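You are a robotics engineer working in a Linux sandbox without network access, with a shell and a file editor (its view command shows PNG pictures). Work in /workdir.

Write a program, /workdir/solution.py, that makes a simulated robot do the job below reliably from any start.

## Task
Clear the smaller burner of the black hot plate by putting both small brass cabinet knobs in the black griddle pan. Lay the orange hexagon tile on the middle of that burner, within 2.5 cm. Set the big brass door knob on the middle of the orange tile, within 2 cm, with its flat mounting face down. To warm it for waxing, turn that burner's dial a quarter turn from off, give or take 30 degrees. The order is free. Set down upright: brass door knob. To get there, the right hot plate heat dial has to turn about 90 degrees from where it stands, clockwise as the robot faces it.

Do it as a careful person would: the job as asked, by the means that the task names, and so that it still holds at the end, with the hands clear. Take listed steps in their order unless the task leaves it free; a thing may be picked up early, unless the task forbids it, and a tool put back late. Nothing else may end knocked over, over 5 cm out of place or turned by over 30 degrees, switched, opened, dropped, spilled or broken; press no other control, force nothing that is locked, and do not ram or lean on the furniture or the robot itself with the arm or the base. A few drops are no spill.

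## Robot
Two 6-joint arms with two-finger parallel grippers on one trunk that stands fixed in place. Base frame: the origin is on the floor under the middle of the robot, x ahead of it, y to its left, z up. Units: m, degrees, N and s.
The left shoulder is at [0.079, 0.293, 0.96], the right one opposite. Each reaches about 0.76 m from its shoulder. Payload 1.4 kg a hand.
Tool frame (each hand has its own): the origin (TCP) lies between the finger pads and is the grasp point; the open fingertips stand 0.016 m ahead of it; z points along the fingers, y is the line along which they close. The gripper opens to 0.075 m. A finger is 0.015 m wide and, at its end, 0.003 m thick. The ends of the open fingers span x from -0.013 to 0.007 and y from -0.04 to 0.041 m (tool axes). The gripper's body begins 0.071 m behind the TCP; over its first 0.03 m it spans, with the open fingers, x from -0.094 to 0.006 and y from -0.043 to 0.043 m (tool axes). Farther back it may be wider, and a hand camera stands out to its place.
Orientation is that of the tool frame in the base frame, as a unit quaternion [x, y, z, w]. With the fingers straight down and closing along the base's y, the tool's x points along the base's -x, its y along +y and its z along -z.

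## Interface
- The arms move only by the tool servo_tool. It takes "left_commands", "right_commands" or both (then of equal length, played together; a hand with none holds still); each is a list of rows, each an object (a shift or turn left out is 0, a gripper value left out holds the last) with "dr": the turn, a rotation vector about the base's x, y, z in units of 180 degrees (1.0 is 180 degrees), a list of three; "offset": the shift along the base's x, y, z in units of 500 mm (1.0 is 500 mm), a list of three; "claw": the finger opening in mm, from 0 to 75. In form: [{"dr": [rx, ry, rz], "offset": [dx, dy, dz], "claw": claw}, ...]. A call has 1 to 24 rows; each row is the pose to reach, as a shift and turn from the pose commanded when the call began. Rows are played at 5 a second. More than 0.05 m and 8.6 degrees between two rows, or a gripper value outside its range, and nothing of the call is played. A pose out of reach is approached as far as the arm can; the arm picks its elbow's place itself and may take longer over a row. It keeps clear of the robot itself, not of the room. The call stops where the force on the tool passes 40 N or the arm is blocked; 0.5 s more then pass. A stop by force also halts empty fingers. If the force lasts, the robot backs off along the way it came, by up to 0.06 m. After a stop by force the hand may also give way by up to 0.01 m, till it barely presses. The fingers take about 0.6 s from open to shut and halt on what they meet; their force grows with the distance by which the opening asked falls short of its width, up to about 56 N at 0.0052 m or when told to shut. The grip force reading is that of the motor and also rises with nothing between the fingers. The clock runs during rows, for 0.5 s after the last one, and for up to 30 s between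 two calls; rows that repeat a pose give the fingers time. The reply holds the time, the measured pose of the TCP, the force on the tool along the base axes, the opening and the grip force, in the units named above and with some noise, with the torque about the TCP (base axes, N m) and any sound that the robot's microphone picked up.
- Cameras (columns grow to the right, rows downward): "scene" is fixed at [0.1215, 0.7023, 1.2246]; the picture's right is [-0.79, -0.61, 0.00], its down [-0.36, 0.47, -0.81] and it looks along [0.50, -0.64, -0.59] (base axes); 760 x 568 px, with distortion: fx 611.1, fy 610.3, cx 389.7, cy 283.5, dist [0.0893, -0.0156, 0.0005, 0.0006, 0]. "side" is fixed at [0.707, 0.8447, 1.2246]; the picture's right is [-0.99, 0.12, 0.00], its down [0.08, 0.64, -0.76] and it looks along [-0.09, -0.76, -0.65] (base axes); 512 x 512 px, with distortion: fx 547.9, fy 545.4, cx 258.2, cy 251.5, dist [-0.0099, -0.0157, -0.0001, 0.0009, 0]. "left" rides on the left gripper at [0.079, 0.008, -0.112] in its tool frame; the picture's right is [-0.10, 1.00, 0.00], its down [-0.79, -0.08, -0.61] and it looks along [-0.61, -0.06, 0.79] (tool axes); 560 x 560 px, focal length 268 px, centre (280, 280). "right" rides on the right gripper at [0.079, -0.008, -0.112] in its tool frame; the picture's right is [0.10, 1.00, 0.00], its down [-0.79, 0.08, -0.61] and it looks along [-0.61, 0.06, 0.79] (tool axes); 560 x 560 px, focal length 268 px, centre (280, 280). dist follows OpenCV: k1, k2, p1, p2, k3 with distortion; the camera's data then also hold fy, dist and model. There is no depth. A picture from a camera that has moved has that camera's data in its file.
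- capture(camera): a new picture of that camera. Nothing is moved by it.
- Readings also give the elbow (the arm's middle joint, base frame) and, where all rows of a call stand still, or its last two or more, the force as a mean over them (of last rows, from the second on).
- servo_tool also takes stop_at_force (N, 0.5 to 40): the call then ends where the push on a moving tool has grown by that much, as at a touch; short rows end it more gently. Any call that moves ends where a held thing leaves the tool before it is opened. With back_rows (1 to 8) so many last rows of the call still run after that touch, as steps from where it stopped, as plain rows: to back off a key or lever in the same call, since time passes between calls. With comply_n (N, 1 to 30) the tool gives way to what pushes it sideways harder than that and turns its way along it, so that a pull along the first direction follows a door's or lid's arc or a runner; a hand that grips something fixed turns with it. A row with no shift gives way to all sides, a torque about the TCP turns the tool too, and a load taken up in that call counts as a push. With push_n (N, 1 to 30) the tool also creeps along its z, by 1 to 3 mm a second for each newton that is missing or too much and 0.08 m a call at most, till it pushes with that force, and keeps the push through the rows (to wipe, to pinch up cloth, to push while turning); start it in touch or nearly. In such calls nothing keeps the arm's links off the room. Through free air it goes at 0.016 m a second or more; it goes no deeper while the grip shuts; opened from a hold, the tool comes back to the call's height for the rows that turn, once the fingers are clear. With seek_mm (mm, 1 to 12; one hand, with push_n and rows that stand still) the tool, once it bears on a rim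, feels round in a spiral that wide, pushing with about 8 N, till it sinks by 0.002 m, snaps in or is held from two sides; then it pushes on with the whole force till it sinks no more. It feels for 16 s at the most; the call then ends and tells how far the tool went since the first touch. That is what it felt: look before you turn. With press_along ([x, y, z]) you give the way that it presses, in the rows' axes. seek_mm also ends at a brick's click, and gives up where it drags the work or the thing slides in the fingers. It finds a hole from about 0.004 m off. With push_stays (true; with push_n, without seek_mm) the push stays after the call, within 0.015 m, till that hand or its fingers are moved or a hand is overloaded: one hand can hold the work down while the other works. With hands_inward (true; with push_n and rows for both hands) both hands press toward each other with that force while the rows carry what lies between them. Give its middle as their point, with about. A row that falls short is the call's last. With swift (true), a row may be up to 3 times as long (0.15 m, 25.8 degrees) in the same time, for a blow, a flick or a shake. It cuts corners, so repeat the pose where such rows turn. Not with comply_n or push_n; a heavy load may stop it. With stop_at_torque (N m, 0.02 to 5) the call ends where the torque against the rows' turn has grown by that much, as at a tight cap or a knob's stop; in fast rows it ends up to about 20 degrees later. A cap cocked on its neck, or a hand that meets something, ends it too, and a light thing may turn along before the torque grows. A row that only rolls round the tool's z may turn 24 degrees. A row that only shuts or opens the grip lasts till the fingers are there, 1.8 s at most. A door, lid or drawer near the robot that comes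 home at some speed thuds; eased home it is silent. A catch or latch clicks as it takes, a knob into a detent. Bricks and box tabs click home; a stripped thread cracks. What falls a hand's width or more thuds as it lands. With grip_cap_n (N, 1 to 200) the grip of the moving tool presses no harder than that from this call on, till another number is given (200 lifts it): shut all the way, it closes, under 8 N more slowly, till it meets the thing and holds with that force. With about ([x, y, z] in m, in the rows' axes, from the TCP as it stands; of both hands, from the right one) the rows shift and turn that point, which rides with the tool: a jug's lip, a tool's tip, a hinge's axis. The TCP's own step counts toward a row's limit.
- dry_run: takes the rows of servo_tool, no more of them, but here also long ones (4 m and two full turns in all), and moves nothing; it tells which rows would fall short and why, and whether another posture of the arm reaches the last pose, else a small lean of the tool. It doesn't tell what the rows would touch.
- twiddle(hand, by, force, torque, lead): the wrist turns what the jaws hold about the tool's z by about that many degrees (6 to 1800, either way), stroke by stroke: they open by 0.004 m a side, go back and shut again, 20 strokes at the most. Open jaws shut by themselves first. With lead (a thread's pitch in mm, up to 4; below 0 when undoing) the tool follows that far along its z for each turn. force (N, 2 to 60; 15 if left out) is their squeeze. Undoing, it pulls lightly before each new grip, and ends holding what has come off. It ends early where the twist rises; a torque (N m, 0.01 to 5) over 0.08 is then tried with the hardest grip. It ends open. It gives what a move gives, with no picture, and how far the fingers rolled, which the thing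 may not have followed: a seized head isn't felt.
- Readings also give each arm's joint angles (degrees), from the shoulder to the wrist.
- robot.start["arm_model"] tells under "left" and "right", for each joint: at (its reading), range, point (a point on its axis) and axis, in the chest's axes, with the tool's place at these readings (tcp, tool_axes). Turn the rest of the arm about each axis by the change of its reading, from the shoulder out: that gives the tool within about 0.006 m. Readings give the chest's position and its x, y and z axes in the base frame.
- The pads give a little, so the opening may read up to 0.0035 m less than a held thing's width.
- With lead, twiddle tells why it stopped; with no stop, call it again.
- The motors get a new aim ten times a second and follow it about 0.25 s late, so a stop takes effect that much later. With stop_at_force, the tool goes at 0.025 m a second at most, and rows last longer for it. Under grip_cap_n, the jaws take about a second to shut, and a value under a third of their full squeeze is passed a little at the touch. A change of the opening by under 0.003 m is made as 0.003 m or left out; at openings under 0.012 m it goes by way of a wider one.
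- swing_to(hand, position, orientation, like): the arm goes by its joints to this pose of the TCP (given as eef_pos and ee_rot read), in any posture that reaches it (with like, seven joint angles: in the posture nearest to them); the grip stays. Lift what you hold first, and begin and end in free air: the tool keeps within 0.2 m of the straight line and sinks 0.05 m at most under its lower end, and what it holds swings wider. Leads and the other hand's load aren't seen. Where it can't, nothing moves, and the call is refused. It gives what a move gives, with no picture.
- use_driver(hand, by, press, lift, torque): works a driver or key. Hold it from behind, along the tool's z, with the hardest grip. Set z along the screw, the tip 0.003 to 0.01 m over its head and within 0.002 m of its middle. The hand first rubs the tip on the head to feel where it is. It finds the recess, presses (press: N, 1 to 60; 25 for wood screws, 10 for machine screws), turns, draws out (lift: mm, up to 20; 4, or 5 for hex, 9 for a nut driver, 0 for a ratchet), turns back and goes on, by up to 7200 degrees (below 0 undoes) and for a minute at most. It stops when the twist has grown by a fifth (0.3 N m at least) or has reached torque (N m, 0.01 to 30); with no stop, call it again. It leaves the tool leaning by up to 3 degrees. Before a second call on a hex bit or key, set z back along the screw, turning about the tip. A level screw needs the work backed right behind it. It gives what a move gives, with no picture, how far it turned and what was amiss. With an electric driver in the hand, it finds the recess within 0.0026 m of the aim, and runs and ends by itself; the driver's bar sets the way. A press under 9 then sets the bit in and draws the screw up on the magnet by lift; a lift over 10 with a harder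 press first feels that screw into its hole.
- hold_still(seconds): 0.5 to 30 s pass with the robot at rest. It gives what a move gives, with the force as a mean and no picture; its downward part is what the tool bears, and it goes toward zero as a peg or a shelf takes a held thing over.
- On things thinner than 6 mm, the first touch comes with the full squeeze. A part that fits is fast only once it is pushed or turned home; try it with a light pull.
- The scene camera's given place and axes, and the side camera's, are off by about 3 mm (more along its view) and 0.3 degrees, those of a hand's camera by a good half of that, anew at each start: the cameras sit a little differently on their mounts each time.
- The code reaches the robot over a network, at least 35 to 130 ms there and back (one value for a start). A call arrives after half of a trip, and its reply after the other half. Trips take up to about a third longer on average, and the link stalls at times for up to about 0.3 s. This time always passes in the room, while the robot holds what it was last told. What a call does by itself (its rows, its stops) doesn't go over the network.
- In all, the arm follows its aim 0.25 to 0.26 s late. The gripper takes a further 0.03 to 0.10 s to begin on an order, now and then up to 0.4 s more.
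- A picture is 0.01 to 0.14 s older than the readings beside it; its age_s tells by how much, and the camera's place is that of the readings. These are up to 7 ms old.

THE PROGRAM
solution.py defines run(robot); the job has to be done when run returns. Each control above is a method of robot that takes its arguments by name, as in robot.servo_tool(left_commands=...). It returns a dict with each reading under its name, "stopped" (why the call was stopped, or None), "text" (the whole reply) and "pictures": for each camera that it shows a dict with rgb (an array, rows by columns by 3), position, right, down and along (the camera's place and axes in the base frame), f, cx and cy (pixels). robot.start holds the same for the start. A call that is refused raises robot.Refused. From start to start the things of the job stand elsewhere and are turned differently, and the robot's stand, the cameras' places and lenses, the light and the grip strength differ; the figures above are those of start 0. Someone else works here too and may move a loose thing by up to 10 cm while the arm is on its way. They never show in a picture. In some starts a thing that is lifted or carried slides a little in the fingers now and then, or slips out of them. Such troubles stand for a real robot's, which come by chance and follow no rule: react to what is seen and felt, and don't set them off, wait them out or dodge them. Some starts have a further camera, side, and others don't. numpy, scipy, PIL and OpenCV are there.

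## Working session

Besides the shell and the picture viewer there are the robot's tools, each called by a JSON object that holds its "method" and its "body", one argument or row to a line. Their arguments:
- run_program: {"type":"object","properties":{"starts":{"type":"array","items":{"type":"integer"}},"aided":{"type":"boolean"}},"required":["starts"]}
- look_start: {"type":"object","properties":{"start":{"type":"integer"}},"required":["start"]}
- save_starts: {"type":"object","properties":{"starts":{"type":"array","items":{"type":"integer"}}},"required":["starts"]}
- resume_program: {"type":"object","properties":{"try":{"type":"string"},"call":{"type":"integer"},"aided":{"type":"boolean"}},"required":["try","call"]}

Start 0 reads:
clock: 0.0
left_eef_pos: [0.3968, 0.169, 0.8159]
left_ee_rot: [0.002, 1.0, 0.003, 0.003]
left_contact_force: [0.5, 0.9, 1.0]
left_torque: [-0.03, -0.02, 0.02]
left_gripper_width: 0.075
left_grip_force: 0.0
left_joint angles: [19.2, 36.6, 0.0, 94.3, 48.9, 90.4, 19.0]
left_elbow: [0.2281, 0.2422, 1.1721]
right_eef_pos: [0.3538, -0.1793, 0.7873]
right_ee_rot: [0.0, 1.0, -0.003, 0.004]
right_contact_force: [1.4, 0.6, 0.1]
right_torque: [0.03, -0.02, -0.02]
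right_gripper_width: 0.075
right_grip_force: 0.1
right_joint angles: [19.9, 31.8, 0.0, 110.2, 37.6, 90.4, 19.9]
right_elbow: [0.21, -0.246, 1.184]
chest position: [-0.0002, 0.0001, 0.9599]
chest axes: [[1.0, -0.0004, 0.0], [0.0004, 1.0, 0.0], [0.0, 0.0, 1.0]]
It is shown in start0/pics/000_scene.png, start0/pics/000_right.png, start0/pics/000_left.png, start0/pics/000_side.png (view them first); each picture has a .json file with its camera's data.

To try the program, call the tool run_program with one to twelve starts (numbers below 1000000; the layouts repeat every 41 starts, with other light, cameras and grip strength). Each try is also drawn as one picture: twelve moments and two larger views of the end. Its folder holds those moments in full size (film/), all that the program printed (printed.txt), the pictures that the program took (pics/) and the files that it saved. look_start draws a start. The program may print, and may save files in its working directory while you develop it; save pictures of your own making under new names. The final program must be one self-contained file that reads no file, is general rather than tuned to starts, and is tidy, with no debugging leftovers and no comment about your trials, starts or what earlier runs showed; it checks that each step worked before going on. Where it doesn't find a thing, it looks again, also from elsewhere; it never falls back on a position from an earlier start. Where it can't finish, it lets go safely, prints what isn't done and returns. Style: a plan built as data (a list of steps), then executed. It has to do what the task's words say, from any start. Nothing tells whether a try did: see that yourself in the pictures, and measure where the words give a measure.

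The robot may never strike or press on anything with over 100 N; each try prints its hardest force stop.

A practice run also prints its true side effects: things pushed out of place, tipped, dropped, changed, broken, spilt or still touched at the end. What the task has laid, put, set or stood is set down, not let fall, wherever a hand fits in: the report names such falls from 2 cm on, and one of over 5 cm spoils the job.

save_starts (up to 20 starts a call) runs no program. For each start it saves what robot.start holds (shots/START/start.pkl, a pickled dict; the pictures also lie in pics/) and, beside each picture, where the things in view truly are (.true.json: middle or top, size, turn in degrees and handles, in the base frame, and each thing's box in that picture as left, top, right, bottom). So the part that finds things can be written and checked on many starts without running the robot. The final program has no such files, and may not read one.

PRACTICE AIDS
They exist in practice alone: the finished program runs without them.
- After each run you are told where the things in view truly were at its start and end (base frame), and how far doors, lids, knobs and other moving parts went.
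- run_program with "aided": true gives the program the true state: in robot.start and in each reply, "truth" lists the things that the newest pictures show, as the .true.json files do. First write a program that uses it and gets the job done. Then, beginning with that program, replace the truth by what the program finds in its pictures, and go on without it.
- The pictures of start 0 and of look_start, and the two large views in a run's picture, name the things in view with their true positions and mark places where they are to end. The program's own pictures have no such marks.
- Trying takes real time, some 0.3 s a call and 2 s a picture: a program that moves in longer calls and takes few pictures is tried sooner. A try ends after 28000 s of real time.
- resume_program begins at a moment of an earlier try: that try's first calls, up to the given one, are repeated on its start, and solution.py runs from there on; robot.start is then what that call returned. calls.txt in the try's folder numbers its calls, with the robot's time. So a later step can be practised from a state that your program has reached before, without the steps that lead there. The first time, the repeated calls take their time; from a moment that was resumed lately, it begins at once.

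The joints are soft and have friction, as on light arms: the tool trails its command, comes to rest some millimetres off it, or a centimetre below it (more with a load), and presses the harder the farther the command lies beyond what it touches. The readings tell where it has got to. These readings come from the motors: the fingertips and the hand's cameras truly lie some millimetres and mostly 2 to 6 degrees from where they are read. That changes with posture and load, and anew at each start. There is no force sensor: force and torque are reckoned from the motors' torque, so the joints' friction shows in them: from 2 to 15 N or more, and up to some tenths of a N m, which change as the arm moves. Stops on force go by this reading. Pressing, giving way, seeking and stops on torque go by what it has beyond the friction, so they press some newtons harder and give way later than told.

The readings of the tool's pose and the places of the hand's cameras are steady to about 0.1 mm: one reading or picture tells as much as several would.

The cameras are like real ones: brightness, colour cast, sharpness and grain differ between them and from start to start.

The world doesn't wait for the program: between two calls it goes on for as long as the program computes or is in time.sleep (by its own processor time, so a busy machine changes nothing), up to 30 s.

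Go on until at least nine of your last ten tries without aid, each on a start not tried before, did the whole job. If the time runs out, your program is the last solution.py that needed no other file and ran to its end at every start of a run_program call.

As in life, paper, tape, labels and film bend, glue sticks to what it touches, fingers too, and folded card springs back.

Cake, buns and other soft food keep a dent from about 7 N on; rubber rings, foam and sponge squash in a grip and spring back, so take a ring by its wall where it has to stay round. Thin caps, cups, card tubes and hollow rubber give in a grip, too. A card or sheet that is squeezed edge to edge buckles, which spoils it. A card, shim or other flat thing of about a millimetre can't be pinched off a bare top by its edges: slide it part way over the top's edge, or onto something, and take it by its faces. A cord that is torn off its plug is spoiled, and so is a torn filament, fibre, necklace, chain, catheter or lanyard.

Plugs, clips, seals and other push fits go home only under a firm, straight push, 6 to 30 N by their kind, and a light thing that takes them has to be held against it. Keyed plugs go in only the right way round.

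```bash
cd /workdir; ls -laR . | head -60; nproc; free -g; python3 -c "import cv2, scipy, numpy; print(cv2.__version__, scipy.__version__, numpy.__version__)"; python3 --version; pip list 2>/dev/null
```

```text
.:
total 16
drwxr-xr-x  4 agent agent 4096 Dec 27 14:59 .
drwxr-xr-x 22 root  root  4096 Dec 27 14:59 ..
drwxr-xr-x  2 agent agent 4096 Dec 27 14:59 pics
drwxr-xr-x  3 agent agent 4096 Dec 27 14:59 start0

./pics:
total 8
drwxr-xr-x 2 agent agent 4096 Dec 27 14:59 .
drwxr-xr-x 4 agent agent 4096 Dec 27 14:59 ..

./start0:
total 12
drwxr-xr-x 3 agent agent 4096 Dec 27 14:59 .
drwxr-xr-x 4 agent agent 4096 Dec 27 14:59 ..
drwxr-xr-x 2 agent agent 4096 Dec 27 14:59 pics

./start0/pics:
total 1692
drwxr-xr-x 2 agent agent   4096 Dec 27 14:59 .
drwxr-xr-x 3 agent agent   4096 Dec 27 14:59 ..
-rw-r--r-- 1 agent agent    198 Jan  1  1970 000_left.json
-rw-r--r-- 1 agent agent 382203 Jan  1  1970 000_left.png
-rw-r--r-- 1 agent agent    200 Jan  1  1970 000_right.json
-rw-r--r-- 1 agent agent 366280 Jan  1  1970 000_right.png
-rw-r--r-- 1 agent agent    277 Jan  1  1970 000_scene.json
-rw-r--r-- 1 agent agent 623045 Jan  1  1970 000_scene.png
-rw-r--r-- 1 agent agent    276 Jan  1  1970 000_side.json
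-rw-r--r-- 1 agent agent 325441 Jan  1  1970 000_side.png
2
               total        used        free      shared  buff/cache   available
Mem:               3           0           3           0           0           3
Swap:              0           0           0
4.12.0 1.16.1 2.3.5
Python 3.13.15
```

View /workdir/start0/pics/000_scene.png

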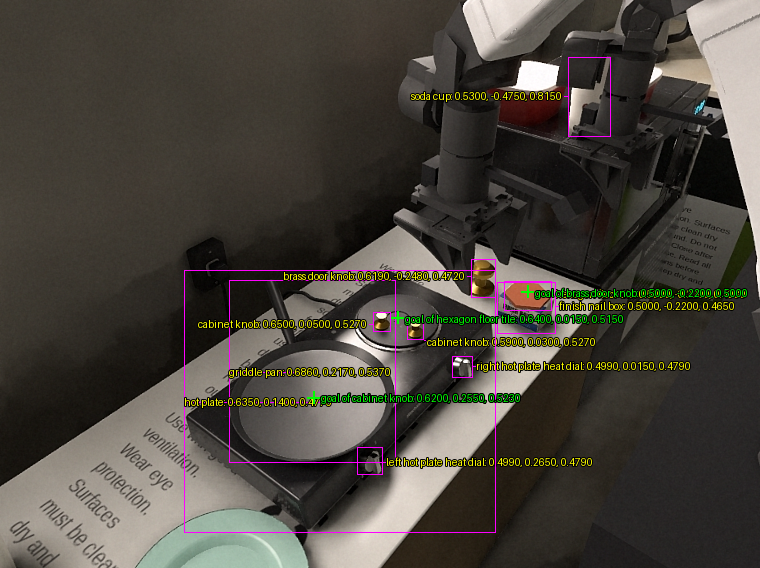

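View /workdir/start0/pics/000_right.png

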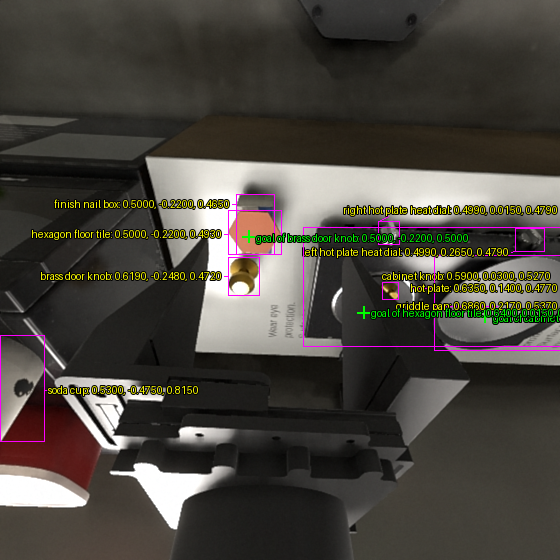

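View /workdir/start0/pics/000_left.png

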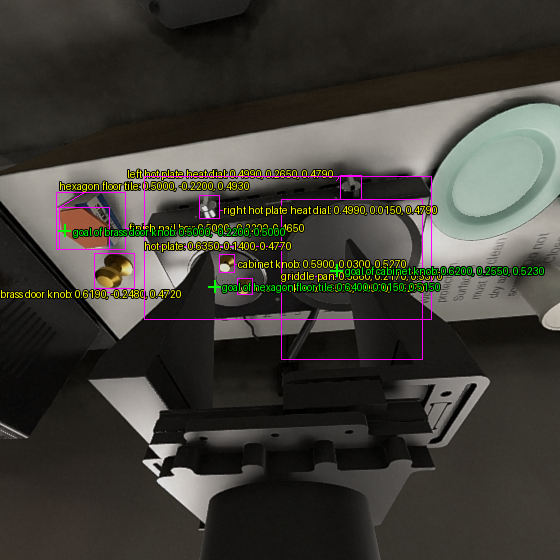

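View /workdir/start0/pics/000_side.png

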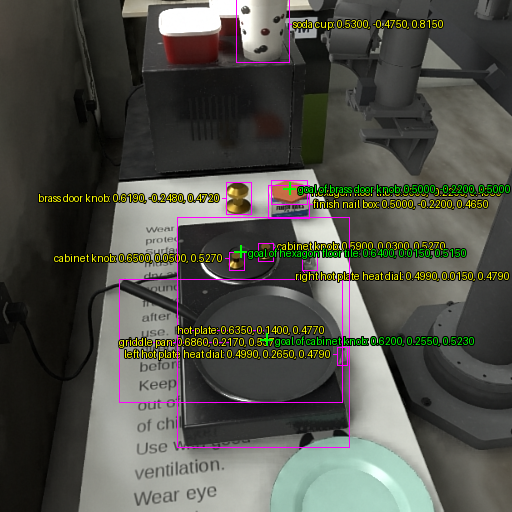

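{"method": "save_starts", "body": {
  "starts": [0,1,2,3,4,5,6,7,8,9,10,11,12,13,14,15,16,17,18,19]
}}

```text
shots/0: start.pkl, pics/000_scene.true.json, pics/000_right.true.json, pics/000_left.true.json, pics/000_side.true.json
shots/1: start.pkl, pics/000_scene.true.json, pics/000_right.true.json, pics/000_left.true.json, pics/000_side.true.json
shots/2: start.pkl, pics/000_scene.true.json, pics/000_right.true.json, pics/000_left.true.json, pics/000_side.true.json
shots/3: start.pkl, pics/000_scene.true.json, pics/000_right.true.json, pics/000_left.true.json, pics/000_side.true.json
shots/4: start.pkl, pics/000_scene.true.json, pics/000_right.true.json, pics/000_left.true.json, pics/000_side.true.json
shots/5: start.pkl, pics/000_scene.true.json, pics/000_right.true.json, pics/000_left.true.json, pics/000_side.true.json
shots/6: start.pkl, pics/000_scene.true.json, pics/000_right.true.json, pics/000_left.true.json, pics/000_side.true.json
shots/7: start.pkl, pics/000_scene.true.json, pics/000_right.true.json, pics/000_left.true.json, pics/000_side.true.json
shots/8: start.pkl, pics/000_scene.true.json, pics/000_right.true.json, pics/000_left.true.json, pics/000_side.true.json
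shots/9: start.pkl, pics/000_scene.true.json, pics/000_right.true.json, pics/000_left.true.json, pics/000_side.true.json
shots/10: start.pkl, pics/000_scene.true.json, pics/000_right.true.json, pics/000_left.true.json, pics/000_side.true.json
shots/11: start.pkl, pics/000_scene.true.json, pics/000_right.true.json, pics/000_left.true.json, pics/000_side.true.json
shots/12: start.pkl, pics/000_scene.true.json, pics/000_right.true.json, pics/000_left.true.json, pics/000_side.true.json
shots/13: start.pkl, pics/000_scene.true.json, pics/000_right.true.json, pics/000_left.true.json, pics/000_side.true.json
shots/14: start.pkl, pics/000_scene.true.json, pics/000_right.true.json, pics/000_left.true.json, pics/000_side.true.json
shots/15: start.pkl, pics/000_scene.true.json, pics/000_right.true.json, pics/000_left.true.json, pics/000_side.true.json
shots/16: start.pkl, pics/000_scene.true.json, pics/000_right.true.json, pics/000_left.true.json, pics/000_side.true.json
shots/17: start.pkl, pics/000_scene.true.json, pics/000_right.true.json, pics/000_left.true.json, pics/000_side.true.json
shots/18: start.pkl, pics/000_scene.true.json, pics/000_right.true.json, pics/000_left.true.json, pics/000_side.true.json
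shots/19: start.pkl, pics/000_scene.true.json, pics/000_right.true.json, pics/000_left.true.json, pics/000_side.true.json
```

```bash
cd /workdir; cat start0/pics/*.json; ls -R shots | head -40
```

```text
{"position": [0.3172, 0.1761, 0.9286], "right": [0.099, 0.9951, 0.0061], "down": [0.7833, -0.0816, 0.6163], "along": [0.6137, -0.0563, -0.7875], "f": 267.8, "cx": 280.0, "cy": 280.0, "age_s": 0.073}{"position": [0.2734, -0.1864, 0.8997], "right": [-0.0988, 0.9951, -0.0069], "down": [0.7809, 0.0818, 0.6193], "along": [0.6168, 0.0559, -0.7851], "f": 267.8, "cx": 280.0, "cy": 280.0, "age_s": 0.093}{"position": [0.1215, 0.7023, 1.2246], "right": [-0.7887, -0.6148, 0.0], "down": [-0.3637, 0.4666, -0.8062], "along": [0.4957, -0.6359, -0.5916], "f": 611.1, "cx": 389.7, "cy": 283.5, "fy": 610.3, "dist": [0.0893, -0.0156, 0.0005, 0.0006, 0], "model": "radial", "age_s": 0.085}{"position": [0.707, 0.8447, 1.2246], "right": [-0.9923, 0.1237, 0.0], "down": [0.0802, 0.6433, -0.7614], "along": [-0.0942, -0.7555, -0.6483], "f": 547.9, "cx": 258.2, "cy": 251.5, "fy": 545.4, "dist": [-0.0099, -0.0157, -0.0001, 0.0009, 0], "model": "radial", "age_s": 0.08}shots:
0
1
10
11
12
13
14
15
16
17
18
19
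2
3
4
5
6
7
8
9

shots/0:
pics
start.pkl

shots/0/pics:
000_left.json
000_left.png
000_left.true.json
000_right.json
000_right.png
000_right.true.json
000_scene.json
000_scene.png
000_scene.true.json
000_side.json
000_side.png
000_side.true.json
```

{"method": "save_starts", "body": {
  "starts": [20,21,22,23,24,25,26,27,28,29,30,31,32,33,34,35,36,37,38,39]
}}

```text
shots/20: start.pkl, pics/000_scene.true.json, pics/000_right.true.json, pics/000_left.true.json, pics/000_side.true.json
shots/21: start.pkl, pics/000_scene.true.json, pics/000_right.true.json, pics/000_left.true.json, pics/000_side.true.json
shots/22: start.pkl, pics/000_scene.true.json, pics/000_right.true.json, pics/000_left.true.json, pics/000_side.true.json
shots/23: start.pkl, pics/000_scene.true.json, pics/000_right.true.json, pics/000_left.true.json, pics/000_side.true.json
shots/24: start.pkl, pics/000_scene.true.json, pics/000_right.true.json, pics/000_left.true.json, pics/000_side.true.json
shots/25: start.pkl, pics/000_scene.true.json, pics/000_right.true.json, pics/000_left.true.json, pics/000_side.true.json
shots/26: start.pkl, pics/000_scene.true.json, pics/000_right.true.json, pics/000_left.true.json, pics/000_side.true.json
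shots/27: start.pkl, pics/000_scene.true.json, pics/000_right.true.json, pics/000_left.true.json, pics/000_side.true.json
shots/28: start.pkl, pics/000_scene.true.json, pics/000_right.true.json, pics/000_left.true.json, pics/000_side.true.json
shots/29: start.pkl, pics/000_scene.true.json, pics/000_right.true.json, pics/000_left.true.json, pics/000_side.true.json
shots/30: start.pkl, pics/000_scene.true.json, pics/000_right.true.json, pics/000_left.true.json, pics/000_side.true.json
shots/31: start.pkl, pics/000_scene.true.json, pics/000_right.true.json, pics/000_left.true.json, pics/000_side.true.json
shots/32: start.pkl, pics/000_scene.true.json, pics/000_right.true.json, pics/000_left.true.json, pics/000_side.true.json
shots/33: start.pkl, pics/000_scene.true.json, pics/000_right.true.json, pics/000_left.true.json, pics/000_side.true.json
shots/34: start.pkl, pics/000_scene.true.json, pics/000_right.true.json, pics/000_left.true.json, pics/000_side.true.json
shots/35: start.pkl, pics/000_scene.true.json, pics/000_right.true.json, pics/000_left.true.json, pics/000_side.true.json
shots/36: start.pkl, pics/000_scene.true.json, pics/000_right.true.json, pics/000_left.true.json, pics/000_side.true.json
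shots/37: start.pkl, pics/000_scene.true.json, pics/000_right.true.json, pics/000_left.true.json, pics/000_side.true.json
shots/38: start.pkl, pics/000_scene.true.json, pics/000_right.true.json, pics/000_left.true.json, pics/000_side.true.json
shots/39: start.pkl, pics/000_scene.true.json, pics/000_right.true.json, pics/000_left.true.json, pics/000_side.true.json
```

```bash
cd /workdir; cat shots/0/pics/000_scene.true.json; echo; python3 -c "
import pickle,pprint
d=pickle.load(open('shots/0/start.pkl','rb'))
for k,v in d.items():
    if k=='pictures':
        for c,p in v.items(): print(c,{a:(b if a!='rgb' else b.shape) for a,b in p.items()})
    else: print(k, ':', v)
"
```

```text
{"time_s": 0.0, "things": [{"name": "cabinet knob", "centre": [0.59, 0.03, 0.527], "size": [0.03, 0.03, 0.025], "yaw": 180.0, "tilt": 0, "foot_top_z": [0.515, 0.54], "box": [407, 319, 423, 339]}, {"name": "griddle pan", "centre": [0.686, 0.217, 0.537], "size": [0.402, 0.25, 0.053], "yaw": -30.0, "tilt": 0, "foot_top_z": [0.51, 0.563], "handles": [[0.809, 0.146, 0.545]], "box": [229, 280, 395, 462]}, {"name": "cabinet knob", "centre": [0.65, 0.05, 0.527], "size": [0.03, 0.03, 0.025], "yaw": 180.0, "tilt": 0, "foot_top_z": [0.515, 0.54], "box": [373, 312, 390, 331]}, {"name": "hexagon floor tile", "centre": [0.5, -0.22, 0.493], "size": [0.09, 0.078, 0.007], "yaw": 180.0, "tilt": 0, "foot_top_z": [0.49, 0.497], "box": [504, 281, 551, 310]}, {"name": "right plate", "top": [0.64, 0.015, 0.515], "size": [0.112, 0.112], "yaw": -90.0}, {"name": "brass door knob", "centre": [0.619, -0.248, 0.472], "size": [0.062, 0.062, 0.064], "yaw": 51.0, "tilt": 0, "foot_top_z": [0.44, 0.504], "box": [471, 259, 495, 297]}, {"name": "right hot plate heat dial", "centre": [0.499, 0.015, 0.479], "handles": [[0.5, 0.015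, 0.478]], "moves": "turns", "axis": [-0.98, 0.0, 0.21], "pivot": [0.509, 0.015, 0.476], "now": 210.0, "shut_open": [210.0, 0.0], "box": [452, 356, 472, 377]}, {"name": "soda cup", "centre": [0.53, -0.475, 0.815], "size": [0.124, 0.121, 0.17], "yaw": 180.0, "tilt": 0, "foot_top_z": [0.73, 0.9], "box": [568, 57, 610, 136]}, {"name": "finish nail box", "centre": [0.5, -0.22, 0.465], "size": [0.09, 0.06, 0.05], "yaw": 180.0, "tilt": 0, "foot_top_z": [0.44, 0.49], "box": [497, 282, 555, 333]}, {"name": "left hot plate heat dial", "centre": [0.499, 0.265, 0.479], "handles": [[0.5, 0.265, 0.478]], "moves": "turns", "axis": [-0.98, 0.0, 0.21], "pivot": [0.509, 0.265, 0.476], "now": 210.0, "shut_open": [210.0, 0.0], "box": [357, 447, 382, 474]}, {"name": "hot plate", "centre": [0.635, 0.14, 0.477], "size": [0.5, 0.261, 0.075], "yaw": -90.0, "tilt": 0, "foot_top_z": [0.44, 0.515], "box": [184, 270, 495, 532]}]}
stopped : None
text : clock: 0.0
left_eef_pos: [0.3968, 0.169, 0.8159]
left_ee_rot: [0.002, 1.0, 0.003, 0.003]
left_contact_force: [0.5, 0.9, 1.0]
left_torque: [-0.03, -0.02, 0.02]
left_gripper_width: 0.075
left_grip_force: 0.0
left_joint angles: [19.2, 36.6, 0.0, 94.3, 48.9, 90.4, 19.0]
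left_elbow: [0.2281, 0.2422, 1.1721]
right_eef_pos: [0.3538, -0.1793, 0.7873]
right_ee_rot: [0.0, 1.0, -0.003, 0.004]
right_contact_force: [1.4, 0.6, 0.1]
right_torque: [0.03, -0.02, -0.02]
right_gripper_width: 0.075
right_grip_force: 0.1
right_joint angles: [19.9, 31.8, 0.0, 110.2, 37.6, 90.4, 19.9]
right_elbow: [0.21, -0.246, 1.184]
chest position: [-0.0002, 0.0001, 0.9599]
chest axes: [[1.0, -0.0004, 0.0], [0.0004, 1.0, 0.0], [0.0, 0.0, 1.0]]
clock : 0.0
left_eef_pos : [0.3968, 0.169, 0.8159]
left_ee_rot : [0.002, 1.0, 0.003, 0.003]
left_contact_force : [0.5, 0.9, 1.0]
left_torque : [-0.03, -0.02, 0.02]
left_gripper_width : 0.075
left_grip_force : 0.0
left_joint angles : [19.2, 36.6, 0.0, 94.3, 48.9, 90.4, 19.0]
left_elbow : [0.2281, 0.2422, 1.1721]
right_eef_pos : [0.3538, -0.1793, 0.7873]
right_ee_rot : [0.0, 1.0, -0.003, 0.004]
right_contact_force : [1.4, 0.6, 0.1]
right_torque : [0.03, -0.02, -0.02]
right_gripper_width : 0.075
right_grip_force : 0.1
right_joint angles : [19.9, 31.8, 0.0, 110.2, 37.6, 90.4, 19.9]
right_elbow : [0.21, -0.246, 1.184]
chest position : [-0.0002, 0.0001, 0.9599]
chest axes : [[1.0, -0.0004, 0.0], [0.0004, 1.0, 0.0], [0.0, 0.0, 1.0]]
scene {'position': array([0.1215, 0.7023, 1.2246]), 'right': array([-0.7887, -0.6148,  0.    ]), 'down': array([-0.3637,  0.4666, -0.8062]), 'along': array([ 0.4957, -0.6359, -0.5916]), 'f': 611.1, 'cx': 389.7, 'cy': 283.5, 'fy': 610.3, 'dist': array([ 0.0893, -0.0156,  0.0005,  0.0006,  0.    ]), 'model': 'radial', 'age_s': 0.085, 'rgb': (568, 760, 3)}
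right {'position': array([ 0.2734, -0.1864,  0.8997]), 'right': array([-0.0988,  0.9951, -0.0069]), 'down': array([0.7809, 0.0818, 0.6193]), 'along': array([ 0.6168,  0.0559, -0.7851]), 'f': 267.8, 'cx': 280.0, 'cy': 280.0, 'age_s': 0.093, 'rgb': (560, 560, 3)}
left {'position': array([0.3172, 0.1761, 0.9286]), 'right': array([0.099 , 0.9951, 0.0061]), 'down': array([ 0.7833, -0.0816,  0.6163]), 'along': array([ 0.6137, -0.0563, -0.7875]), 'f': 267.8, 'cx': 280.0, 'cy': 280.0, 'age_s': 0.073, 'rgb': (560, 560, 3)}
side {'position': array([0.707 , 0.8447, 1.2246]), 'right': array([-0.9923,  0.1237,  0.    ]), 'down': array([ 0.0802,  0.6433, -0.7614]), 'along': array([-0.0942, -0.7555, -0.6483]), 'f': 547.9, 'cx': 258.2, 'cy': 251.5, 'fy': 545.4, 'dist': array([-0.0099, -0.0157, -0.0001,  0.0009,  0.    ]), 'model': 'radial', 'age_s': 0.08, 'rgb': (512, 512, 3)}
arm_model : {'left': {'at': [19.17, 36.64, 0.0, 94.32, 48.92, 90.43, 19.04], 'range': [[-148.0, 173.0], [-88.0, 118.0], [0.0, 0.0], [2.0, 175.0], [-88.0, 88.0], [2.0, 178.0], [-118.0, 118.0]], 'point': [[0.06, 0.3, -0.0409], [0.0789, 0.2934, 0.0], [0.0789, 0.2934, 0.0], [0.2277, 0.2417, 0.2118], [0.4396, 0.168, 0.0965], [0.4771, 0.155, 0.0226], [0.4399, 0.1682, -0.0128]], 'axis': [[0.0, 0.0, -1.0], [0.3284, 0.9446, 0.0], [0.0, 0.0, 0.0], [0.3284, 0.9446, 0.0], [0.3284, 0.9446, 0.0], [0.9446, -0.3284, 0.0021], [-0.0044, -0.0064, 1.0]], 'slides': [False, False, False, False, False, False, False], 'tcp': [0.3965, 0.1692, -0.144], 'tool_axes': [[-1.0, 0.0022, -0.0044], [0.0022, 1.0, 0.0065], [0.0044, 0.0064, -1.0]]}, 'right': {'at': [19.88, 31.85, 0.0, 110.2, 37.59, 90.41, 19.88], 'range': [[-148.0, 173.0], [-88.0, 118.0], [0.0, 0.0], [2.0, 175.0], [-88.0, 88.0], [2.0, 178.0], [-118.0, 118.0]], 'point': [[0.06, -0.3,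 -0.0409], [0.0788, -0.2932, 0.0], [0.0788, -0.2932, 0.0], [0.2098, -0.2458, 0.2243], [0.396, -0.1785, 0.0679], [0.4336, -0.1649, -0.0058], [0.3967, -0.1785, -0.0414]], 'axis': [[0.0, 0.0, 1.0], [-0.3401, 0.9404, 0.0], [0.0, 0.0, 0.0], [-0.3401, 0.9404, 0.0], [-0.3401, 0.9404, 0.0], [-0.9404, -0.3401, -0.0063], [0.0084, -0.0047, -1.0]], 'slides': [False, False, False, False, False, False, False], 'tcp': [0.3538, -0.1791, -0.1727], 'tool_axes': [[-1.0, -0.0001, -0.0084], [0.0, 1.0, -0.0047], [0.0084, -0.0047, -1.0]]}}
```

{"method": "save_starts", "body": {
  "starts": [40,41,42,43,44,45,46,47,48,49,50,51,52,53,54,55,56,57,58,59]
}}

```text
shots/40: start.pkl, pics/000_scene.true.json, pics/000_right.true.json, pics/000_left.true.json, pics/000_side.true.json
shots/41: start.pkl, pics/000_scene.true.json, pics/000_right.true.json, pics/000_left.true.json, pics/000_side.true.json
shots/42: start.pkl, pics/000_scene.true.json, pics/000_right.true.json, pics/000_left.true.json, pics/000_side.true.json
shots/43: start.pkl, pics/000_scene.true.json, pics/000_right.true.json, pics/000_left.true.json, pics/000_side.true.json
shots/44: start.pkl, pics/000_scene.true.json, pics/000_right.true.json, pics/000_left.true.json, pics/000_side.true.json
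shots/45: start.pkl, pics/000_scene.true.json, pics/000_right.true.json, pics/000_left.true.json, pics/000_side.true.json
shots/46: start.pkl, pics/000_scene.true.json, pics/000_right.true.json, pics/000_left.true.json, pics/000_side.true.json
shots/47: start.pkl, pics/000_scene.true.json, pics/000_right.true.json, pics/000_left.true.json, pics/000_side.true.json
shots/48: start.pkl, pics/000_scene.true.json, pics/000_right.true.json, pics/000_left.true.json, pics/000_side.true.json
shots/49: start.pkl, pics/000_scene.true.json, pics/000_right.true.json, pics/000_left.true.json, pics/000_side.true.json
shots/50: start.pkl, pics/000_scene.true.json, pics/000_right.true.json, pics/000_left.true.json, pics/000_side.true.json
shots/51: start.pkl, pics/000_scene.true.json, pics/000_right.true.json, pics/000_left.true.json, pics/000_side.true.json
shots/52: start.pkl, pics/000_scene.true.json, pics/000_right.true.json, pics/000_left.true.json, pics/000_side.true.json
shots/53: start.pkl, pics/000_scene.true.json, pics/000_right.true.json, pics/000_left.true.json, pics/000_side.true.json
shots/54: start.pkl, pics/000_scene.true.json, pics/000_right.true.json, pics/000_left.true.json, pics/000_side.true.json
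shots/55: start.pkl, pics/000_scene.true.json, pics/000_right.true.json, pics/000_left.true.json, pics/000_side.true.json
shots/56: start.pkl, pics/000_scene.true.json, pics/000_right.true.json, pics/000_left.true.json, pics/000_side.true.json
shots/57: start.pkl, pics/000_scene.true.json, pics/000_right.true.json, pics/000_left.true.json, pics/000_side.true.json
shots/58: start.pkl, pics/000_scene.true.json, pics/000_right.true.json, pics/000_left.true.json, pics/000_side.true.json
shots/59: start.pkl, pics/000_scene.true.json, pics/000_right.true.json, pics/000_left.true.json, pics/000_side.true.json
```

```bash
cd /workdir; mkdir -p dev; cat > dev/util.py <<'E'
import pickle, json, glob, os
import numpy as np, cv2
def start(n): return pickle.load(open(f'/workdir/shots/{n}/start.pkl','rb'))
def truth(n):
    out=[]
    for f in sorted(glob.glob(f'/workdir/shots/{n}/pics/*.true.json')):
        for t in json.load(open(f))['things']:
            c=t.get('centre',t.get('top'))
            if not any(o['name']==t['name'] and o.get('centre',o.get('top'))==c for o in out): out.append(t)
    return out
def save(name,rgb): cv2.imwrite(name,np.ascontiguousarray(rgb[...,::-1]))
E
cd dev; python3 -c "
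from util import *
for n in range(41):
    try: s=start(n)
    except: continue
    T=truth(n)
    print('==',n,list(s['pictures']), s['left_eef_pos'], s['right_eef_pos'], s['chest position'], s['pictures']['scene']['position'])
    for t in sorted(T,key=lambda t:t['name']):
        if n<6 : print('  ',t['name'],t.get('centre',t.get('top')),t.get('size'),t.get('yaw'),t.get('foot_top_z'),t.get('axis',''),t.get('now',''),t.get('handles',''))
"
```

```text
== 0 ['scene', 'right', 'left', 'side'] [0.3968, 0.169, 0.8159] [0.3538, -0.1793, 0.7873] [-0.0002, 0.0001, 0.9599] [0.1215 0.7023 1.2246]
   brass door knob [0.619, -0.248, 0.472] [0.062, 0.062, 0.064] 51.0 [0.44, 0.504]   
   cabinet knob [0.59, 0.03, 0.527] [0.03, 0.03, 0.025] 180.0 [0.515, 0.54]   
   cabinet knob [0.65, 0.05, 0.527] [0.03, 0.03, 0.025] 180.0 [0.515, 0.54]   
   finish nail box [0.5, -0.22, 0.465] [0.09, 0.06, 0.05] 180.0 [0.44, 0.49]   
   griddle pan [0.686, 0.217, 0.537] [0.402, 0.25, 0.053] -30.0 [0.51, 0.563]   [[0.809, 0.146, 0.545]]
   hexagon floor tile [0.5, -0.22, 0.493] [0.09, 0.078, 0.007] 180.0 [0.49, 0.497]   
   hot plate [0.635, 0.14, 0.477] [0.5, 0.261, 0.075] -90.0 [0.44, 0.515]   
   left hot plate heat dial [0.499, 0.265, 0.479] None None None [-0.98, 0.0, 0.21] 210.0 [[0.5, 0.265, 0.478]]
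   right hot plate heat dial [0.499, 0.015, 0.479] None None None [-0.98, 0.0, 0.21] 210.0 [[0.5, 0.015, 0.478]]
   right plate [0.64, 0.015, 0.515] [0.112, 0.112] -90.0 None   
   soda cup [0.53, -0.475, 0.815] [0.124, 0.121, 0.17] 180.0 [0.73, 0.9]   
== 1 ['scene', 'right', 'left', 'side'] [0.3137, 0.2773, 0.8183] [0.273, 0.0024, 0.8678] [0.0001, -0.0002, 0.9598] [ 0.3535 -0.8508  1.311 ]
   brass door knob [0.655, 0.095, 0.472] [0.062, 0.062, 0.064] -87.0 [0.44, 0.504]   
   cabinet knob [0.467, 0.226, 0.527] [0.03, 0.03, 0.025] -135.0 [0.515, 0.54]   
   cabinet knob [0.495, 0.283, 0.527] [0.03, 0.03, 0.025] -135.0 [0.515, 0.54]   
   griddle pan [0.402, 0.426, 0.537] [0.402, 0.25, 0.053] 15.0 [0.51, 0.563]   [[0.539, 0.463, 0.545]]
   hexagon floor tile [0.58, -0.014, 0.493] [0.09, 0.078, 0.007] -135.0 [0.49, 0.497]   
   hot plate [0.421, 0.336, 0.477] [0.5, 0.261, 0.075] -45.0 [0.44, 0.515]   
   left hot plate heat dial [0.236, 0.328, 0.479] None None None [-0.69, -0.69, 0.21] 210.0 [[0.237, 0.329, 0.478]]
   right hot plate heat dial [0.413, 0.151, 0.479] None None None [-0.69, -0.69, 0.21] 210.0 [[0.414, 0.152, 0.478]]
   right plate [0.513, 0.251, 0.515] [0.112, 0.112] -45.0 None   
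== 2 ['scene', 'right', 'left', 'side'] [0.3862, 0.0854, 0.8538] [0.3617, -0.2684, 0.8581] [-0.0002, -0.0001, 0.9601] [0.8813 0.777  1.1478]
   brass door knob [0.579, -0.294, 0.472] [0.062, 0.062, 0.064] 31.0 [0.44, 0.504]   
   cabinet knob [0.54, -0.02, 0.527] [0.03, 0.03, 0.025] 180.0 [0.515, 0.54]   
   cabinet knob [0.6, 0.0, 0.527] [0.03, 0.03, 0.025] 180.0 [0.515, 0.54]   
   finish nail box [0.45, -0.27, 0.465] [0.09, 0.06, 0.05] 180.0 [0.44, 0.49]   
   griddle pan [0.636, 0.167, 0.537] [0.402, 0.25, 0.053] -30.0 [0.51, 0.563]   [[0.759, 0.096, 0.545]]
   hexagon floor tile [0.45, -0.27, 0.493] [0.09, 0.078, 0.007] 180.0 [0.49, 0.497]   
   hot plate [0.585, 0.09, 0.477] [0.5, 0.261, 0.075] -90.0 [0.44, 0.515]   
   left hot plate heat dial [0.449, 0.215, 0.479] None None None [-0.98, 0.0, 0.21] 210.0 [[0.45, 0.215, 0.478]]
   right hot plate heat dial [0.449, -0.035, 0.479] None None None [-0.98, 0.0, 0.21] 210.0 [[0.45, -0.035, 0.478]]
   right plate [0.59, -0.035, 0.515] [0.112, 0.112] -90.0 None   
   soda cup [0.48, -0.525, 0.815] [0.124, 0.121, 0.17] 180.0 [0.73, 0.9]   
   takeout box [0.65, -0.56, 0.77] [0.183, 0.146, 0.08] -90.0 [0.73, 0.811]   
== 3 ['scene', 'right', 'left', 'side'] [0.3992, 0.1697, 0.7818] [0.3671, -0.1477, 0.8407] [0.0, 0.0, 0.9602] [0.8298 0.7428 1.4066]
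   brass door knob [0.599, -0.178, 0.472] [0.062, 0.062, 0.064] -8.0 [0.44, 0.504]   
   cabinet knob [0.59, 0.13, 0.527] [0.03, 0.03, 0.025] 180.0 [0.515, 0.54]   
   cabinet knob [0.65, 0.15, 0.527] [0.03, 0.03, 0.025] 180.0 [0.515, 0.54]   
   finish nail box [0.5, -0.12, 0.465] [0.09, 0.06, 0.05] 180.0 [0.44, 0.49]   
   griddle pan [0.686, 0.317, 0.537] [0.402, 0.25, 0.053] -30.0 [0.51, 0.563]   [[0.809, 0.246, 0.545]]
   hexagon floor tile [0.5, -0.12, 0.493] [0.09, 0.078, 0.007] 180.0 [0.49, 0.497]   
   hot plate [0.635, 0.24, 0.477] [0.5, 0.261, 0.075] -90.0 [0.44, 0.515]   
   left hot plate heat dial [0.499, 0.365, 0.479] None None None [-0.98, 0.0, 0.21] 210.0 [[0.5, 0.365, 0.478]]
   microwave door [0.448, -0.514, 0.591] None None None [0.0, 0.0, -1.0] 0.0 [[0.396, -0.689, 0.591]]
   right hot plate heat dial [0.499, 0.115, 0.479] None None None [-0.98, 0.0, 0.21] 210.0 [[0.5, 0.115, 0.478]]
   right plate [0.64, 0.115, 0.515] [0.112, 0.112] -90.0 None   
   soda cup [0.53, -0.375, 0.815] [0.124, 0.121, 0.17] 180.0 [0.73, 0.9]   
   takeout box [0.7, -0.41, 0.77] [0.183, 0.146, 0.08] -90.0 [0.73, 0.811]   
== 4 ['scene', 'right', 'left', 'side'] [0.3767, 0.1203, 0.8431] [0.4159, -0.2855, 0.881] [-0.0001, -0.0001, 0.9601] [ 0.9025 -0.4709  1.392 ]
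   brass door knob [0.549, -0.214, 0.472] [0.062, 0.062, 0.064] -165.0 [0.44, 0.504]   
   cabinet knob [0.54, -0.02, 0.527] [0.03, 0.03, 0.025] 180.0 [0.515, 0.54]   
   cabinet knob [0.6, 0.0, 0.527] [0.03, 0.03, 0.025] 180.0 [0.515, 0.54]   
   finish nail box [0.45, -0.27, 0.465] [0.09, 0.06, 0.05] 180.0 [0.44, 0.49]   
   griddle pan [0.636, 0.167, 0.537] [0.402, 0.25, 0.053] -30.0 [0.51, 0.563]   [[0.759, 0.096, 0.545]]
   hexagon floor tile [0.45, -0.27, 0.493] [0.09, 0.078, 0.007] 180.0 [0.49, 0.497]   
   hot plate [0.585, 0.09, 0.477] [0.5, 0.261, 0.075] -90.0 [0.44, 0.515]   
   left hot plate heat dial [0.449, 0.215, 0.479] None None None [-0.98, 0.0, 0.21] 210.0 [[0.45, 0.215, 0.478]]
   right hot plate heat dial [0.449, -0.035, 0.479] None None None [-0.98, 0.0, 0.21] 210.0 [[0.45, -0.035, 0.478]]
   right plate [0.59, -0.035, 0.515] [0.112, 0.112] -90.0 None   
   soda cup [0.48, -0.525, 0.815] [0.124, 0.121, 0.17] 180.0 [0.73, 0.9]   
   takeout box [0.65, -0.56, 0.77] [0.183, 0.146, 0.08] -90.0 [0.73, 0.811]   
== 5 ['scene', 'right', 'left', 'side'] [0.3792, 0.1153, 0.7826] [0.4065, -0.2359, 0.7844] [0.0001, -0.0001, 0.96] [0.5148 0.9665 1.6261]
   brass door knob [0.608, -0.169, 0.472] [0.062, 0.062, 0.064] -41.0 [0.44, 0.504]   
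   cabinet knob [0.59, 0.03, 0.527] [0.03, 0.03, 0.025] 180.0 [0.515, 0.54]   
   cabinet knob [0.65, 0.05, 0.527] [0.03, 0.03, 0.025] 180.0 [0.515, 0.54]   
   finish nail box [0.5, -0.22, 0.465] [0.09, 0.06, 0.05] 180.0 [0.44, 0.49]   
   griddle pan [0.686, 0.217, 0.537] [0.402, 0.25, 0.053] -30.0 [0.51, 0.563]   [[0.809, 0.146, 0.545]]
   hexagon floor tile [0.5, -0.22, 0.493] [0.09, 0.078, 0.007] 180.0 [0.49, 0.497]   
   hot plate [0.635, 0.14, 0.477] [0.5, 0.261, 0.075] -90.0 [0.44, 0.515]   
   left hot plate heat dial [0.499, 0.265, 0.479] None None None [-0.98, 0.0, 0.21] 210.0 [[0.5, 0.265, 0.478]]
   microwave door [0.448, -0.614, 0.591] None None None [0.0, 0.0, -1.0] 0.0 [[0.396, -0.789, 0.591]]
   right hot plate heat dial [0.499, 0.015, 0.479] None None None [-0.98, 0.0, 0.21] 210.0 [[0.5, 0.015, 0.478]]
   right plate [0.64, 0.015, 0.515] [0.112, 0.112] -90.0 None   
   soda cup [0.53, -0.475, 0.815] [0.124, 0.121, 0.17] 180.0 [0.73, 0.9]   
   takeout box [0.7, -0.51, 0.77] [0.183, 0.146, 0.08] -90.0 [0.73, 0.811]   
== 6 ['scene', 'right', 'left', 'side'] [0.387, 0.0829, 0.8281] [0.3353, -0.2095, 0.8714] [-0.0, -0.0001, 0.96] [ 0.71   -0.7464  1.2671]
== 7 ['scene', 'right', 'left', 'side'] [0.3724, 0.1347, 0.7869] [0.3353, -0.2108, 0.8172] [0.0, -0.0001, 0.96] [ 0.9115 -0.4729  1.3778]
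== 8 ['scene', 'right', 'left', 'side'] [0.3341, -0.0025, 0.7865] [0.3371, -0.351, 0.8601] [0.0001, 0.0002, 0.9599] [ 0.8152 -0.607   1.402 ]
== 9 ['scene', 'right', 'left', 'side'] [0.3564, 0.1725, 0.8668] [0.3757, -0.1243, 0.8161] [-0.0001, -0.0001, 0.9599] [0.392  0.8104 1.3827]
== 10 ['scene', 'right', 'left', 'side'] [0.3783, 0.1179, 0.8215] [0.3631, -0.157, 0.8181] [0.0001, -0.0001, 0.9602] [0.8426 0.5355 1.4616]
== 11 ['scene', 'right', 'left', 'side'] [0.4229, 0.1277, 0.7774] [0.4503, -0.2676, 0.8173] [0.0002, 0.0, 0.9599] [0.8427 1.0155 1.5423]
== 12 ['scene', 'right', 'left', 'side'] [0.3933, 0.2662, 0.8061] [0.3854, -0.0808, 0.7902] [0.0001, 0.0, 0.9603] [ 0.6808 -0.3583  1.417 ]
== 13 ['scene', 'right', 'left', 'side'] [0.409, 0.1374, 0.8545] [0.3875, -0.176, 0.8251] [0.0002, -0.0001, 0.9601] [0.3195 0.7842 1.3319]
== 14 ['scene', 'right', 'left', 'side'] [0.3657, 0.1499, 0.8541] [0.3986, -0.1298, 0.8837] [-0.0, -0.0, 0.96] [0.9409 0.7112 1.315 ]
== 15 ['scene', 'right', 'left', 'side'] [0.3599, 0.1634, 0.8672] [0.3484, -0.1929, 0.7952] [-0.0003, 0.0002, 0.96] [0.5624 0.8585 1.2211]
== 16 ['scene', 'right', 'left', 'side'] [0.3845, 0.091, 0.8164] [0.4426, -0.2889, 0.8139] [-0.0, 0.0, 0.9599] [0.333  0.8251 1.1523]
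== 17 ['scene', 'right', 'left', 'side'] [0.3554, 0.1676, 0.7963] [0.4376, -0.1727, 0.7834] [0.0001, -0.0, 0.96] [0.6563 0.6093 1.4675]
== 18 ['scene', 'right', 'left', 'side'] [0.3842, 0.0925, 0.78] [0.3679, -0.206, 0.8299] [-0.0001, -0.0, 0.96] [0.5114 1.0658 1.457 ]
== 19 ['scene', 'right', 'left', 'side'] [0.4319, 0.1794, 0.8395] [0.3666, -0.1456, 0.8326] [0.0001, 0.0, 0.9601] [0.8589 0.5618 1.4497]
== 20 ['scene', 'right', 'left', 'side'] [0.3997, 0.195, 0.7794] [0.431, -0.1493, 0.7947] [0.0001, 0.0002, 0.96] [0.5128 0.8961 1.223 ]
== 21 ['scene', 'right', 'left', 'side'] [0.4296, 0.1448, 0.8206] [0.4457, -0.257, 0.8047] [0.0, -0.0001, 0.9599] [0.13   0.6946 1.1766]
== 22 ['scene', 'right', 'left', 'side'] [0.3296, 0.0611, 0.8444] [0.4399, -0.3377, 0.8219] [-0.0, 0.0002, 0.9601] [-0.1385  0.9184  1.3409]
== 23 ['scene', 'right', 'left', 'side'] [0.3865, 0.0787, 0.8074] [0.3926, -0.2907, 0.7801] [0.0, -0.0, 0.9601] [0.904  0.7482 1.1321]
== 24 ['scene', 'right', 'left', 'side'] [0.3652, 0.2233, 0.8797] [0.3854, -0.0843, 0.799] [-0.0001, -0.0, 0.9601] [ 0.8712 -0.2519  1.4456]
== 25 ['scene', 'right', 'left', 'side'] [0.3415, 0.1996, 0.8527] [0.3829, -0.0939, 0.7807] [0.0001, 0.0001, 0.9599] [1.0053 0.809  1.2528]
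== 26 ['scene', 'right', 'left', 'side'] [0.3717, 0.1331, 0.7964] [0.3655, -0.1506, 0.7836] [0.0001, -0.0001, 0.9602] [ 0.9337 -0.4589  1.3478]
== 27 ['scene', 'right', 'left', 'side'] [0.4194, 0.14, 0.8128] [0.3745, -0.2013, 0.8339] [-0.0001, 0.0002, 0.96] [0.6259 0.7985 1.2979]
== 28 ['scene', 'right', 'left', 'side'] [0.2677, -0.0487, 0.8533] [0.3493, -0.368, 0.8085] [-0.0001, -0.0, 0.9601] [1.0593 0.0704 1.2963]
== 29 ['scene', 'right', 'left', 'side'] [0.3796, 0.1126, 0.8381] [0.4221, -0.2644, 0.8603] [-0.0001, -0.0001, 0.9601] [0.6783 0.6259 1.4032]
== 30 ['scene', 'right', 'left', 'side'] [0.3772, 0.1175, 0.8724] [0.4162, -0.2687, 0.8698] [0.0001, 0.0001, 0.9601] [0.6582 0.8522 1.1356]
== 31 ['scene', 'right', 'left', 'side'] [0.3337, 0.0237, 0.8491] [0.3578, -0.3175, 0.7968] [0.0001, 0.0, 0.96] [0.7341 0.9191 1.5622]
== 32 ['scene', 'right', 'left', 'side'] [0.3834, 0.104, 0.7809] [0.4012, -0.2182, 0.8002] [0.0, 0.0001, 0.96] [ 0.6773 -0.638   1.3165]
== 33 ['scene', 'right', 'left', 'side'] [0.3278, 0.0702, 0.8708] [0.3722, -0.2538, 0.8453] [-0.0001, -0.0001, 0.9599] [ 0.7699 -0.5393  1.4259]
== 34 ['scene', 'right', 'left', 'side'] [0.3793, 0.4401, 0.8064] [0.3513, -0.3033, 0.844] [0.0002, 0.0002, 0.96] [ 0.6259 -0.5747  1.361 ]
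== 35 ['scene', 'right', 'left', 'side'] [0.329, 0.0632, 0.8697] [0.4438, -0.3306, 0.8049] [0.0, -0.0002, 0.9598] [0.0917 0.6256 1.2265]
== 36 ['scene', 'right', 'left', 'side'] [0.2694, -0.0434, 0.7963] [0.2613, -0.4094, 0.8575] [-0.0001, -0.0001, 0.96] [0.6711 0.4311 1.269 ]
== 37 ['scene', 'right', 'left', 'side'] [0.3747, 0.1244, 0.7764] [0.4123, -0.3179, 0.7806] [0.0, -0.0001, 0.9602] [ 0.9822 -0.4169  1.3896]
== 38 ['scene', 'right', 'left', 'side'] [0.367, 0.148, 0.8414] [0.4175, -0.1882, 0.806] [-0.0, -0.0001, 0.96] [0.1452 0.7308 1.3005]
== 39 ['scene', 'right', 'left', 'side'] [0.4329, 0.3438, 0.8259] [0.3859, -0.0831, 0.7932] [-0.0, -0.0001, 0.96] [0.8302 0.8402 1.3432]
== 40 ['scene', 'right', 'left', 'side'] [0.3781, 0.104, 0.884] [0.4267, -0.2317, 0.8243] [-0.0001, -0.0001, 0.9601] [0.9801 0.6671 1.2244]
```

```bash
cd /workdir/dev; python3 -c "
from util import *
def g(T,n): return [t for t in T if t['name']==n]
for n in range(60):
    s=start(n)
    T=truth(n)
    hp=g(T,'hot plate')[0]; c=np.array(hp['centre'][:2]); a=np.radians(hp['yaw']+90)
    R=np.array([[np.cos(a),-np.sin(a)],[np.sin(a),np.cos(a)]])
    loc=lambda p: np.round(R.T@(np.array(p[:2])-c),3).tolist()
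    o=[]
    for nm in ['cabinet knob','brass door knob','hexagon floor tile','griddle pan','right hot plate heat dial']:
        for t in g(T,nm): o.append((nm[:3],loc(t['centre']),t['centre'][2], None if t.get('yaw') is None else (t['yaw']-hp['yaw']-90+180)%360-180))
    print(n,len(s['pictures']),hp['centre'],hp['yaw']+90,*o)
print(set(t['name'] for n in range(60) for t in truth(n)))
"
python3 -c "
from util import *
for k in range(3):
  ims=[]
  for n in range(k*16,k*16+16):
    im=cv2.resize(start(n)['pictures']['scene']['rgb'],(480,360),interpolation=cv2.INTER_AREA).copy()
    cv2.putText(im,str(n),(5,25),0,0.9,(255,255,0),2); ims.append(im)
  save(f'm{k}.png',np.vstack([np.hstack(ims[i*4:i*4+4]) for i in range(4)]))
"
```

```text
0 4 [0.635, 0.14, 0.477] 0.0 ('cab', [-0.045, -0.11], 0.527, -180.0) ('cab', [0.015, -0.09], 0.527, -180.0) ('bra', [-0.016, -0.388], 0.472, 51.0) ('hex', [-0.135, -0.36], 0.493, -180.0) ('gri', [0.051, 0.077], 0.537, -30.0) ('rig', [-0.136, -0.125], 0.479, None)
1 4 [0.421, 0.336, 0.477] 45.0 ('cab', [-0.045, -0.11], 0.527, -180.0) ('cab', [0.015, -0.09], 0.527, -180.0) ('bra', [-0.005, -0.336], 0.472, -132.0) ('hex', [-0.135, -0.36], 0.493, -180.0) ('gri', [0.05, 0.077], 0.537, -30.0) ('rig', [-0.136, -0.125], 0.479, None)
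2 4 [0.585, 0.09, 0.477] 0.0 ('cab', [-0.045, -0.11], 0.527, -180.0) ('cab', [0.015, -0.09], 0.527, -180.0) ('bra', [-0.006, -0.384], 0.472, 31.0) ('hex', [-0.135, -0.36], 0.493, -180.0) ('gri', [0.051, 0.077], 0.537, -30.0) ('rig', [-0.136, -0.125], 0.479, None)
3 4 [0.635, 0.24, 0.477] 0.0 ('cab', [-0.045, -0.11], 0.527, -180.0) ('cab', [0.015, -0.09], 0.527, -180.0) ('bra', [-0.036, -0.418], 0.472, -8.0) ('hex', [-0.135, -0.36], 0.493, -180.0) ('gri', [0.051, 0.077], 0.537, -30.0) ('rig', [-0.136, -0.125], 0.479, None)
4 4 [0.585, 0.09, 0.477] 0.0 ('cab', [-0.045, -0.11], 0.527, -180.0) ('cab', [0.015, -0.09], 0.527, -180.0) ('bra', [-0.036, -0.304], 0.472, -165.0) ('hex', [-0.135, -0.36], 0.493, -180.0) ('gri', [0.051, 0.077], 0.537, -30.0) ('rig', [-0.136, -0.125], 0.479, None)
5 4 [0.635, 0.14, 0.477] 0.0 ('cab', [-0.045, -0.11], 0.527, -180.0) ('cab', [0.015, -0.09], 0.527, -180.0) ('bra', [-0.027, -0.309], 0.472, -41.0) ('hex', [-0.135, -0.36], 0.493, -180.0) ('gri', [0.051, 0.077], 0.537, -30.0) ('rig', [-0.136, -0.125], 0.479, None)
6 4 [0.635, 0.04, 0.477] 0.0 ('cab', [-0.045, -0.11], 0.527, -180.0) ('cab', [0.015, -0.09], 0.527, -180.0) ('bra', [-0.006, -0.322], 0.472, 36.0) ('hex', [-0.135, -0.36], 0.493, -180.0) ('gri', [0.051, 0.077], 0.537, -30.0) ('rig', [-0.136, -0.125], 0.479, None)
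7 4 [0.635, 0.14, 0.477] 0.0 ('cab', [-0.045, -0.11], 0.527, -180.0) ('cab', [0.015, -0.09], 0.527, -180.0) ('bra', [-0.032, -0.365], 0.472, 71.0) ('hex', [-0.135, -0.36], 0.493, -180.0) ('gri', [0.051, 0.077], 0.537, -30.0) ('rig', [-0.136, -0.125], 0.479, None)
8 4 [0.585, -0.01, 0.477] 0.0 ('cab', [-0.045, -0.11], 0.527, -180.0) ('cab', [0.015, -0.09], 0.527, -180.0) ('bra', [-0.016, -0.353], 0.472, -56.0) ('hex', [-0.135, -0.36], 0.493, -180.0) ('gri', [0.051, 0.077], 0.537, -30.0) ('rig', [-0.136, -0.125], 0.479, None)
9 4 [0.535, 0.24, 0.477] 0.0 ('cab', [-0.045, -0.11], 0.527, -180.0) ('cab', [0.015, -0.09], 0.527, -180.0) ('bra', [-0.037, -0.416], 0.472, 70.0) ('hex', [-0.135, -0.36], 0.493, -180.0) ('gri', [0.051, 0.077], 0.537, -30.0) ('rig', [-0.136, -0.125], 0.479, None)
10 4 [0.585, 0.14, 0.477] 0.0 ('cab', [-0.045, -0.11], 0.527, -180.0) ('cab', [0.015, -0.09], 0.527, -180.0) ('bra', [-0.006, -0.426], 0.472, 13.0) ('hex', [-0.135, -0.36], 0.493, -180.0) ('gri', [0.051, 0.077], 0.537, -30.0) ('rig', [-0.136, -0.125], 0.479, None)
11 4 [0.635, 0.14, 0.477] 0.0 ('cab', [-0.045, -0.11], 0.527, -180.0) ('cab', [0.015, -0.09], 0.527, -180.0) ('bra', [-0.034, -0.4], 0.472, -21.0) ('hex', [-0.135, -0.36], 0.493, -180.0) ('gri', [0.051, 0.077], 0.537, -30.0) ('rig', [-0.136, -0.125], 0.479, None)
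12 4 [0.585, 0.29, 0.477] 0.0 ('cab', [-0.045, -0.11], 0.527, -180.0) ('cab', [0.015, -0.09], 0.527, -180.0) ('bra', [-0.02, -0.353], 0.472, 58.0) ('hex', [-0.135, -0.36], 0.493, -180.0) ('gri', [0.051, 0.077], 0.537, -30.0) ('rig', [-0.136, -0.125], 0.479, None)
13 4 [0.585, 0.19, 0.477] 0.0 ('cab', [-0.045, -0.11], 0.527, -180.0) ('cab', [0.015, -0.09], 0.527, -180.0) ('bra', [-0.035, -0.401], 0.472, -29.0) ('hex', [-0.135, -0.36], 0.493, -180.0) ('gri', [0.051, 0.077], 0.537, -30.0) ('rig', [-0.136, -0.125], 0.479, None)
14 4 [0.585, 0.19, 0.477] 0.0 ('cab', [-0.045, -0.11], 0.527, -180.0) ('cab', [0.015, -0.09], 0.527, -180.0) ('bra', [-0.001, -0.428], 0.472, -152.0) ('hex', [-0.135, -0.36], 0.493, -180.0) ('gri', [0.051, 0.077], 0.537, -30.0) ('rig', [-0.136, -0.125], 0.479, None)Traceback (most recent call last):
  File "<string>", line 7, in <module>
    hp=g(T,'hot plate')[0]; c=np.array(hp['centre'][:2]); a=np.radians(hp['yaw']+90)
       ~~~~~~~~~~~~~~~~^^^
IndexError: list index out of range
```

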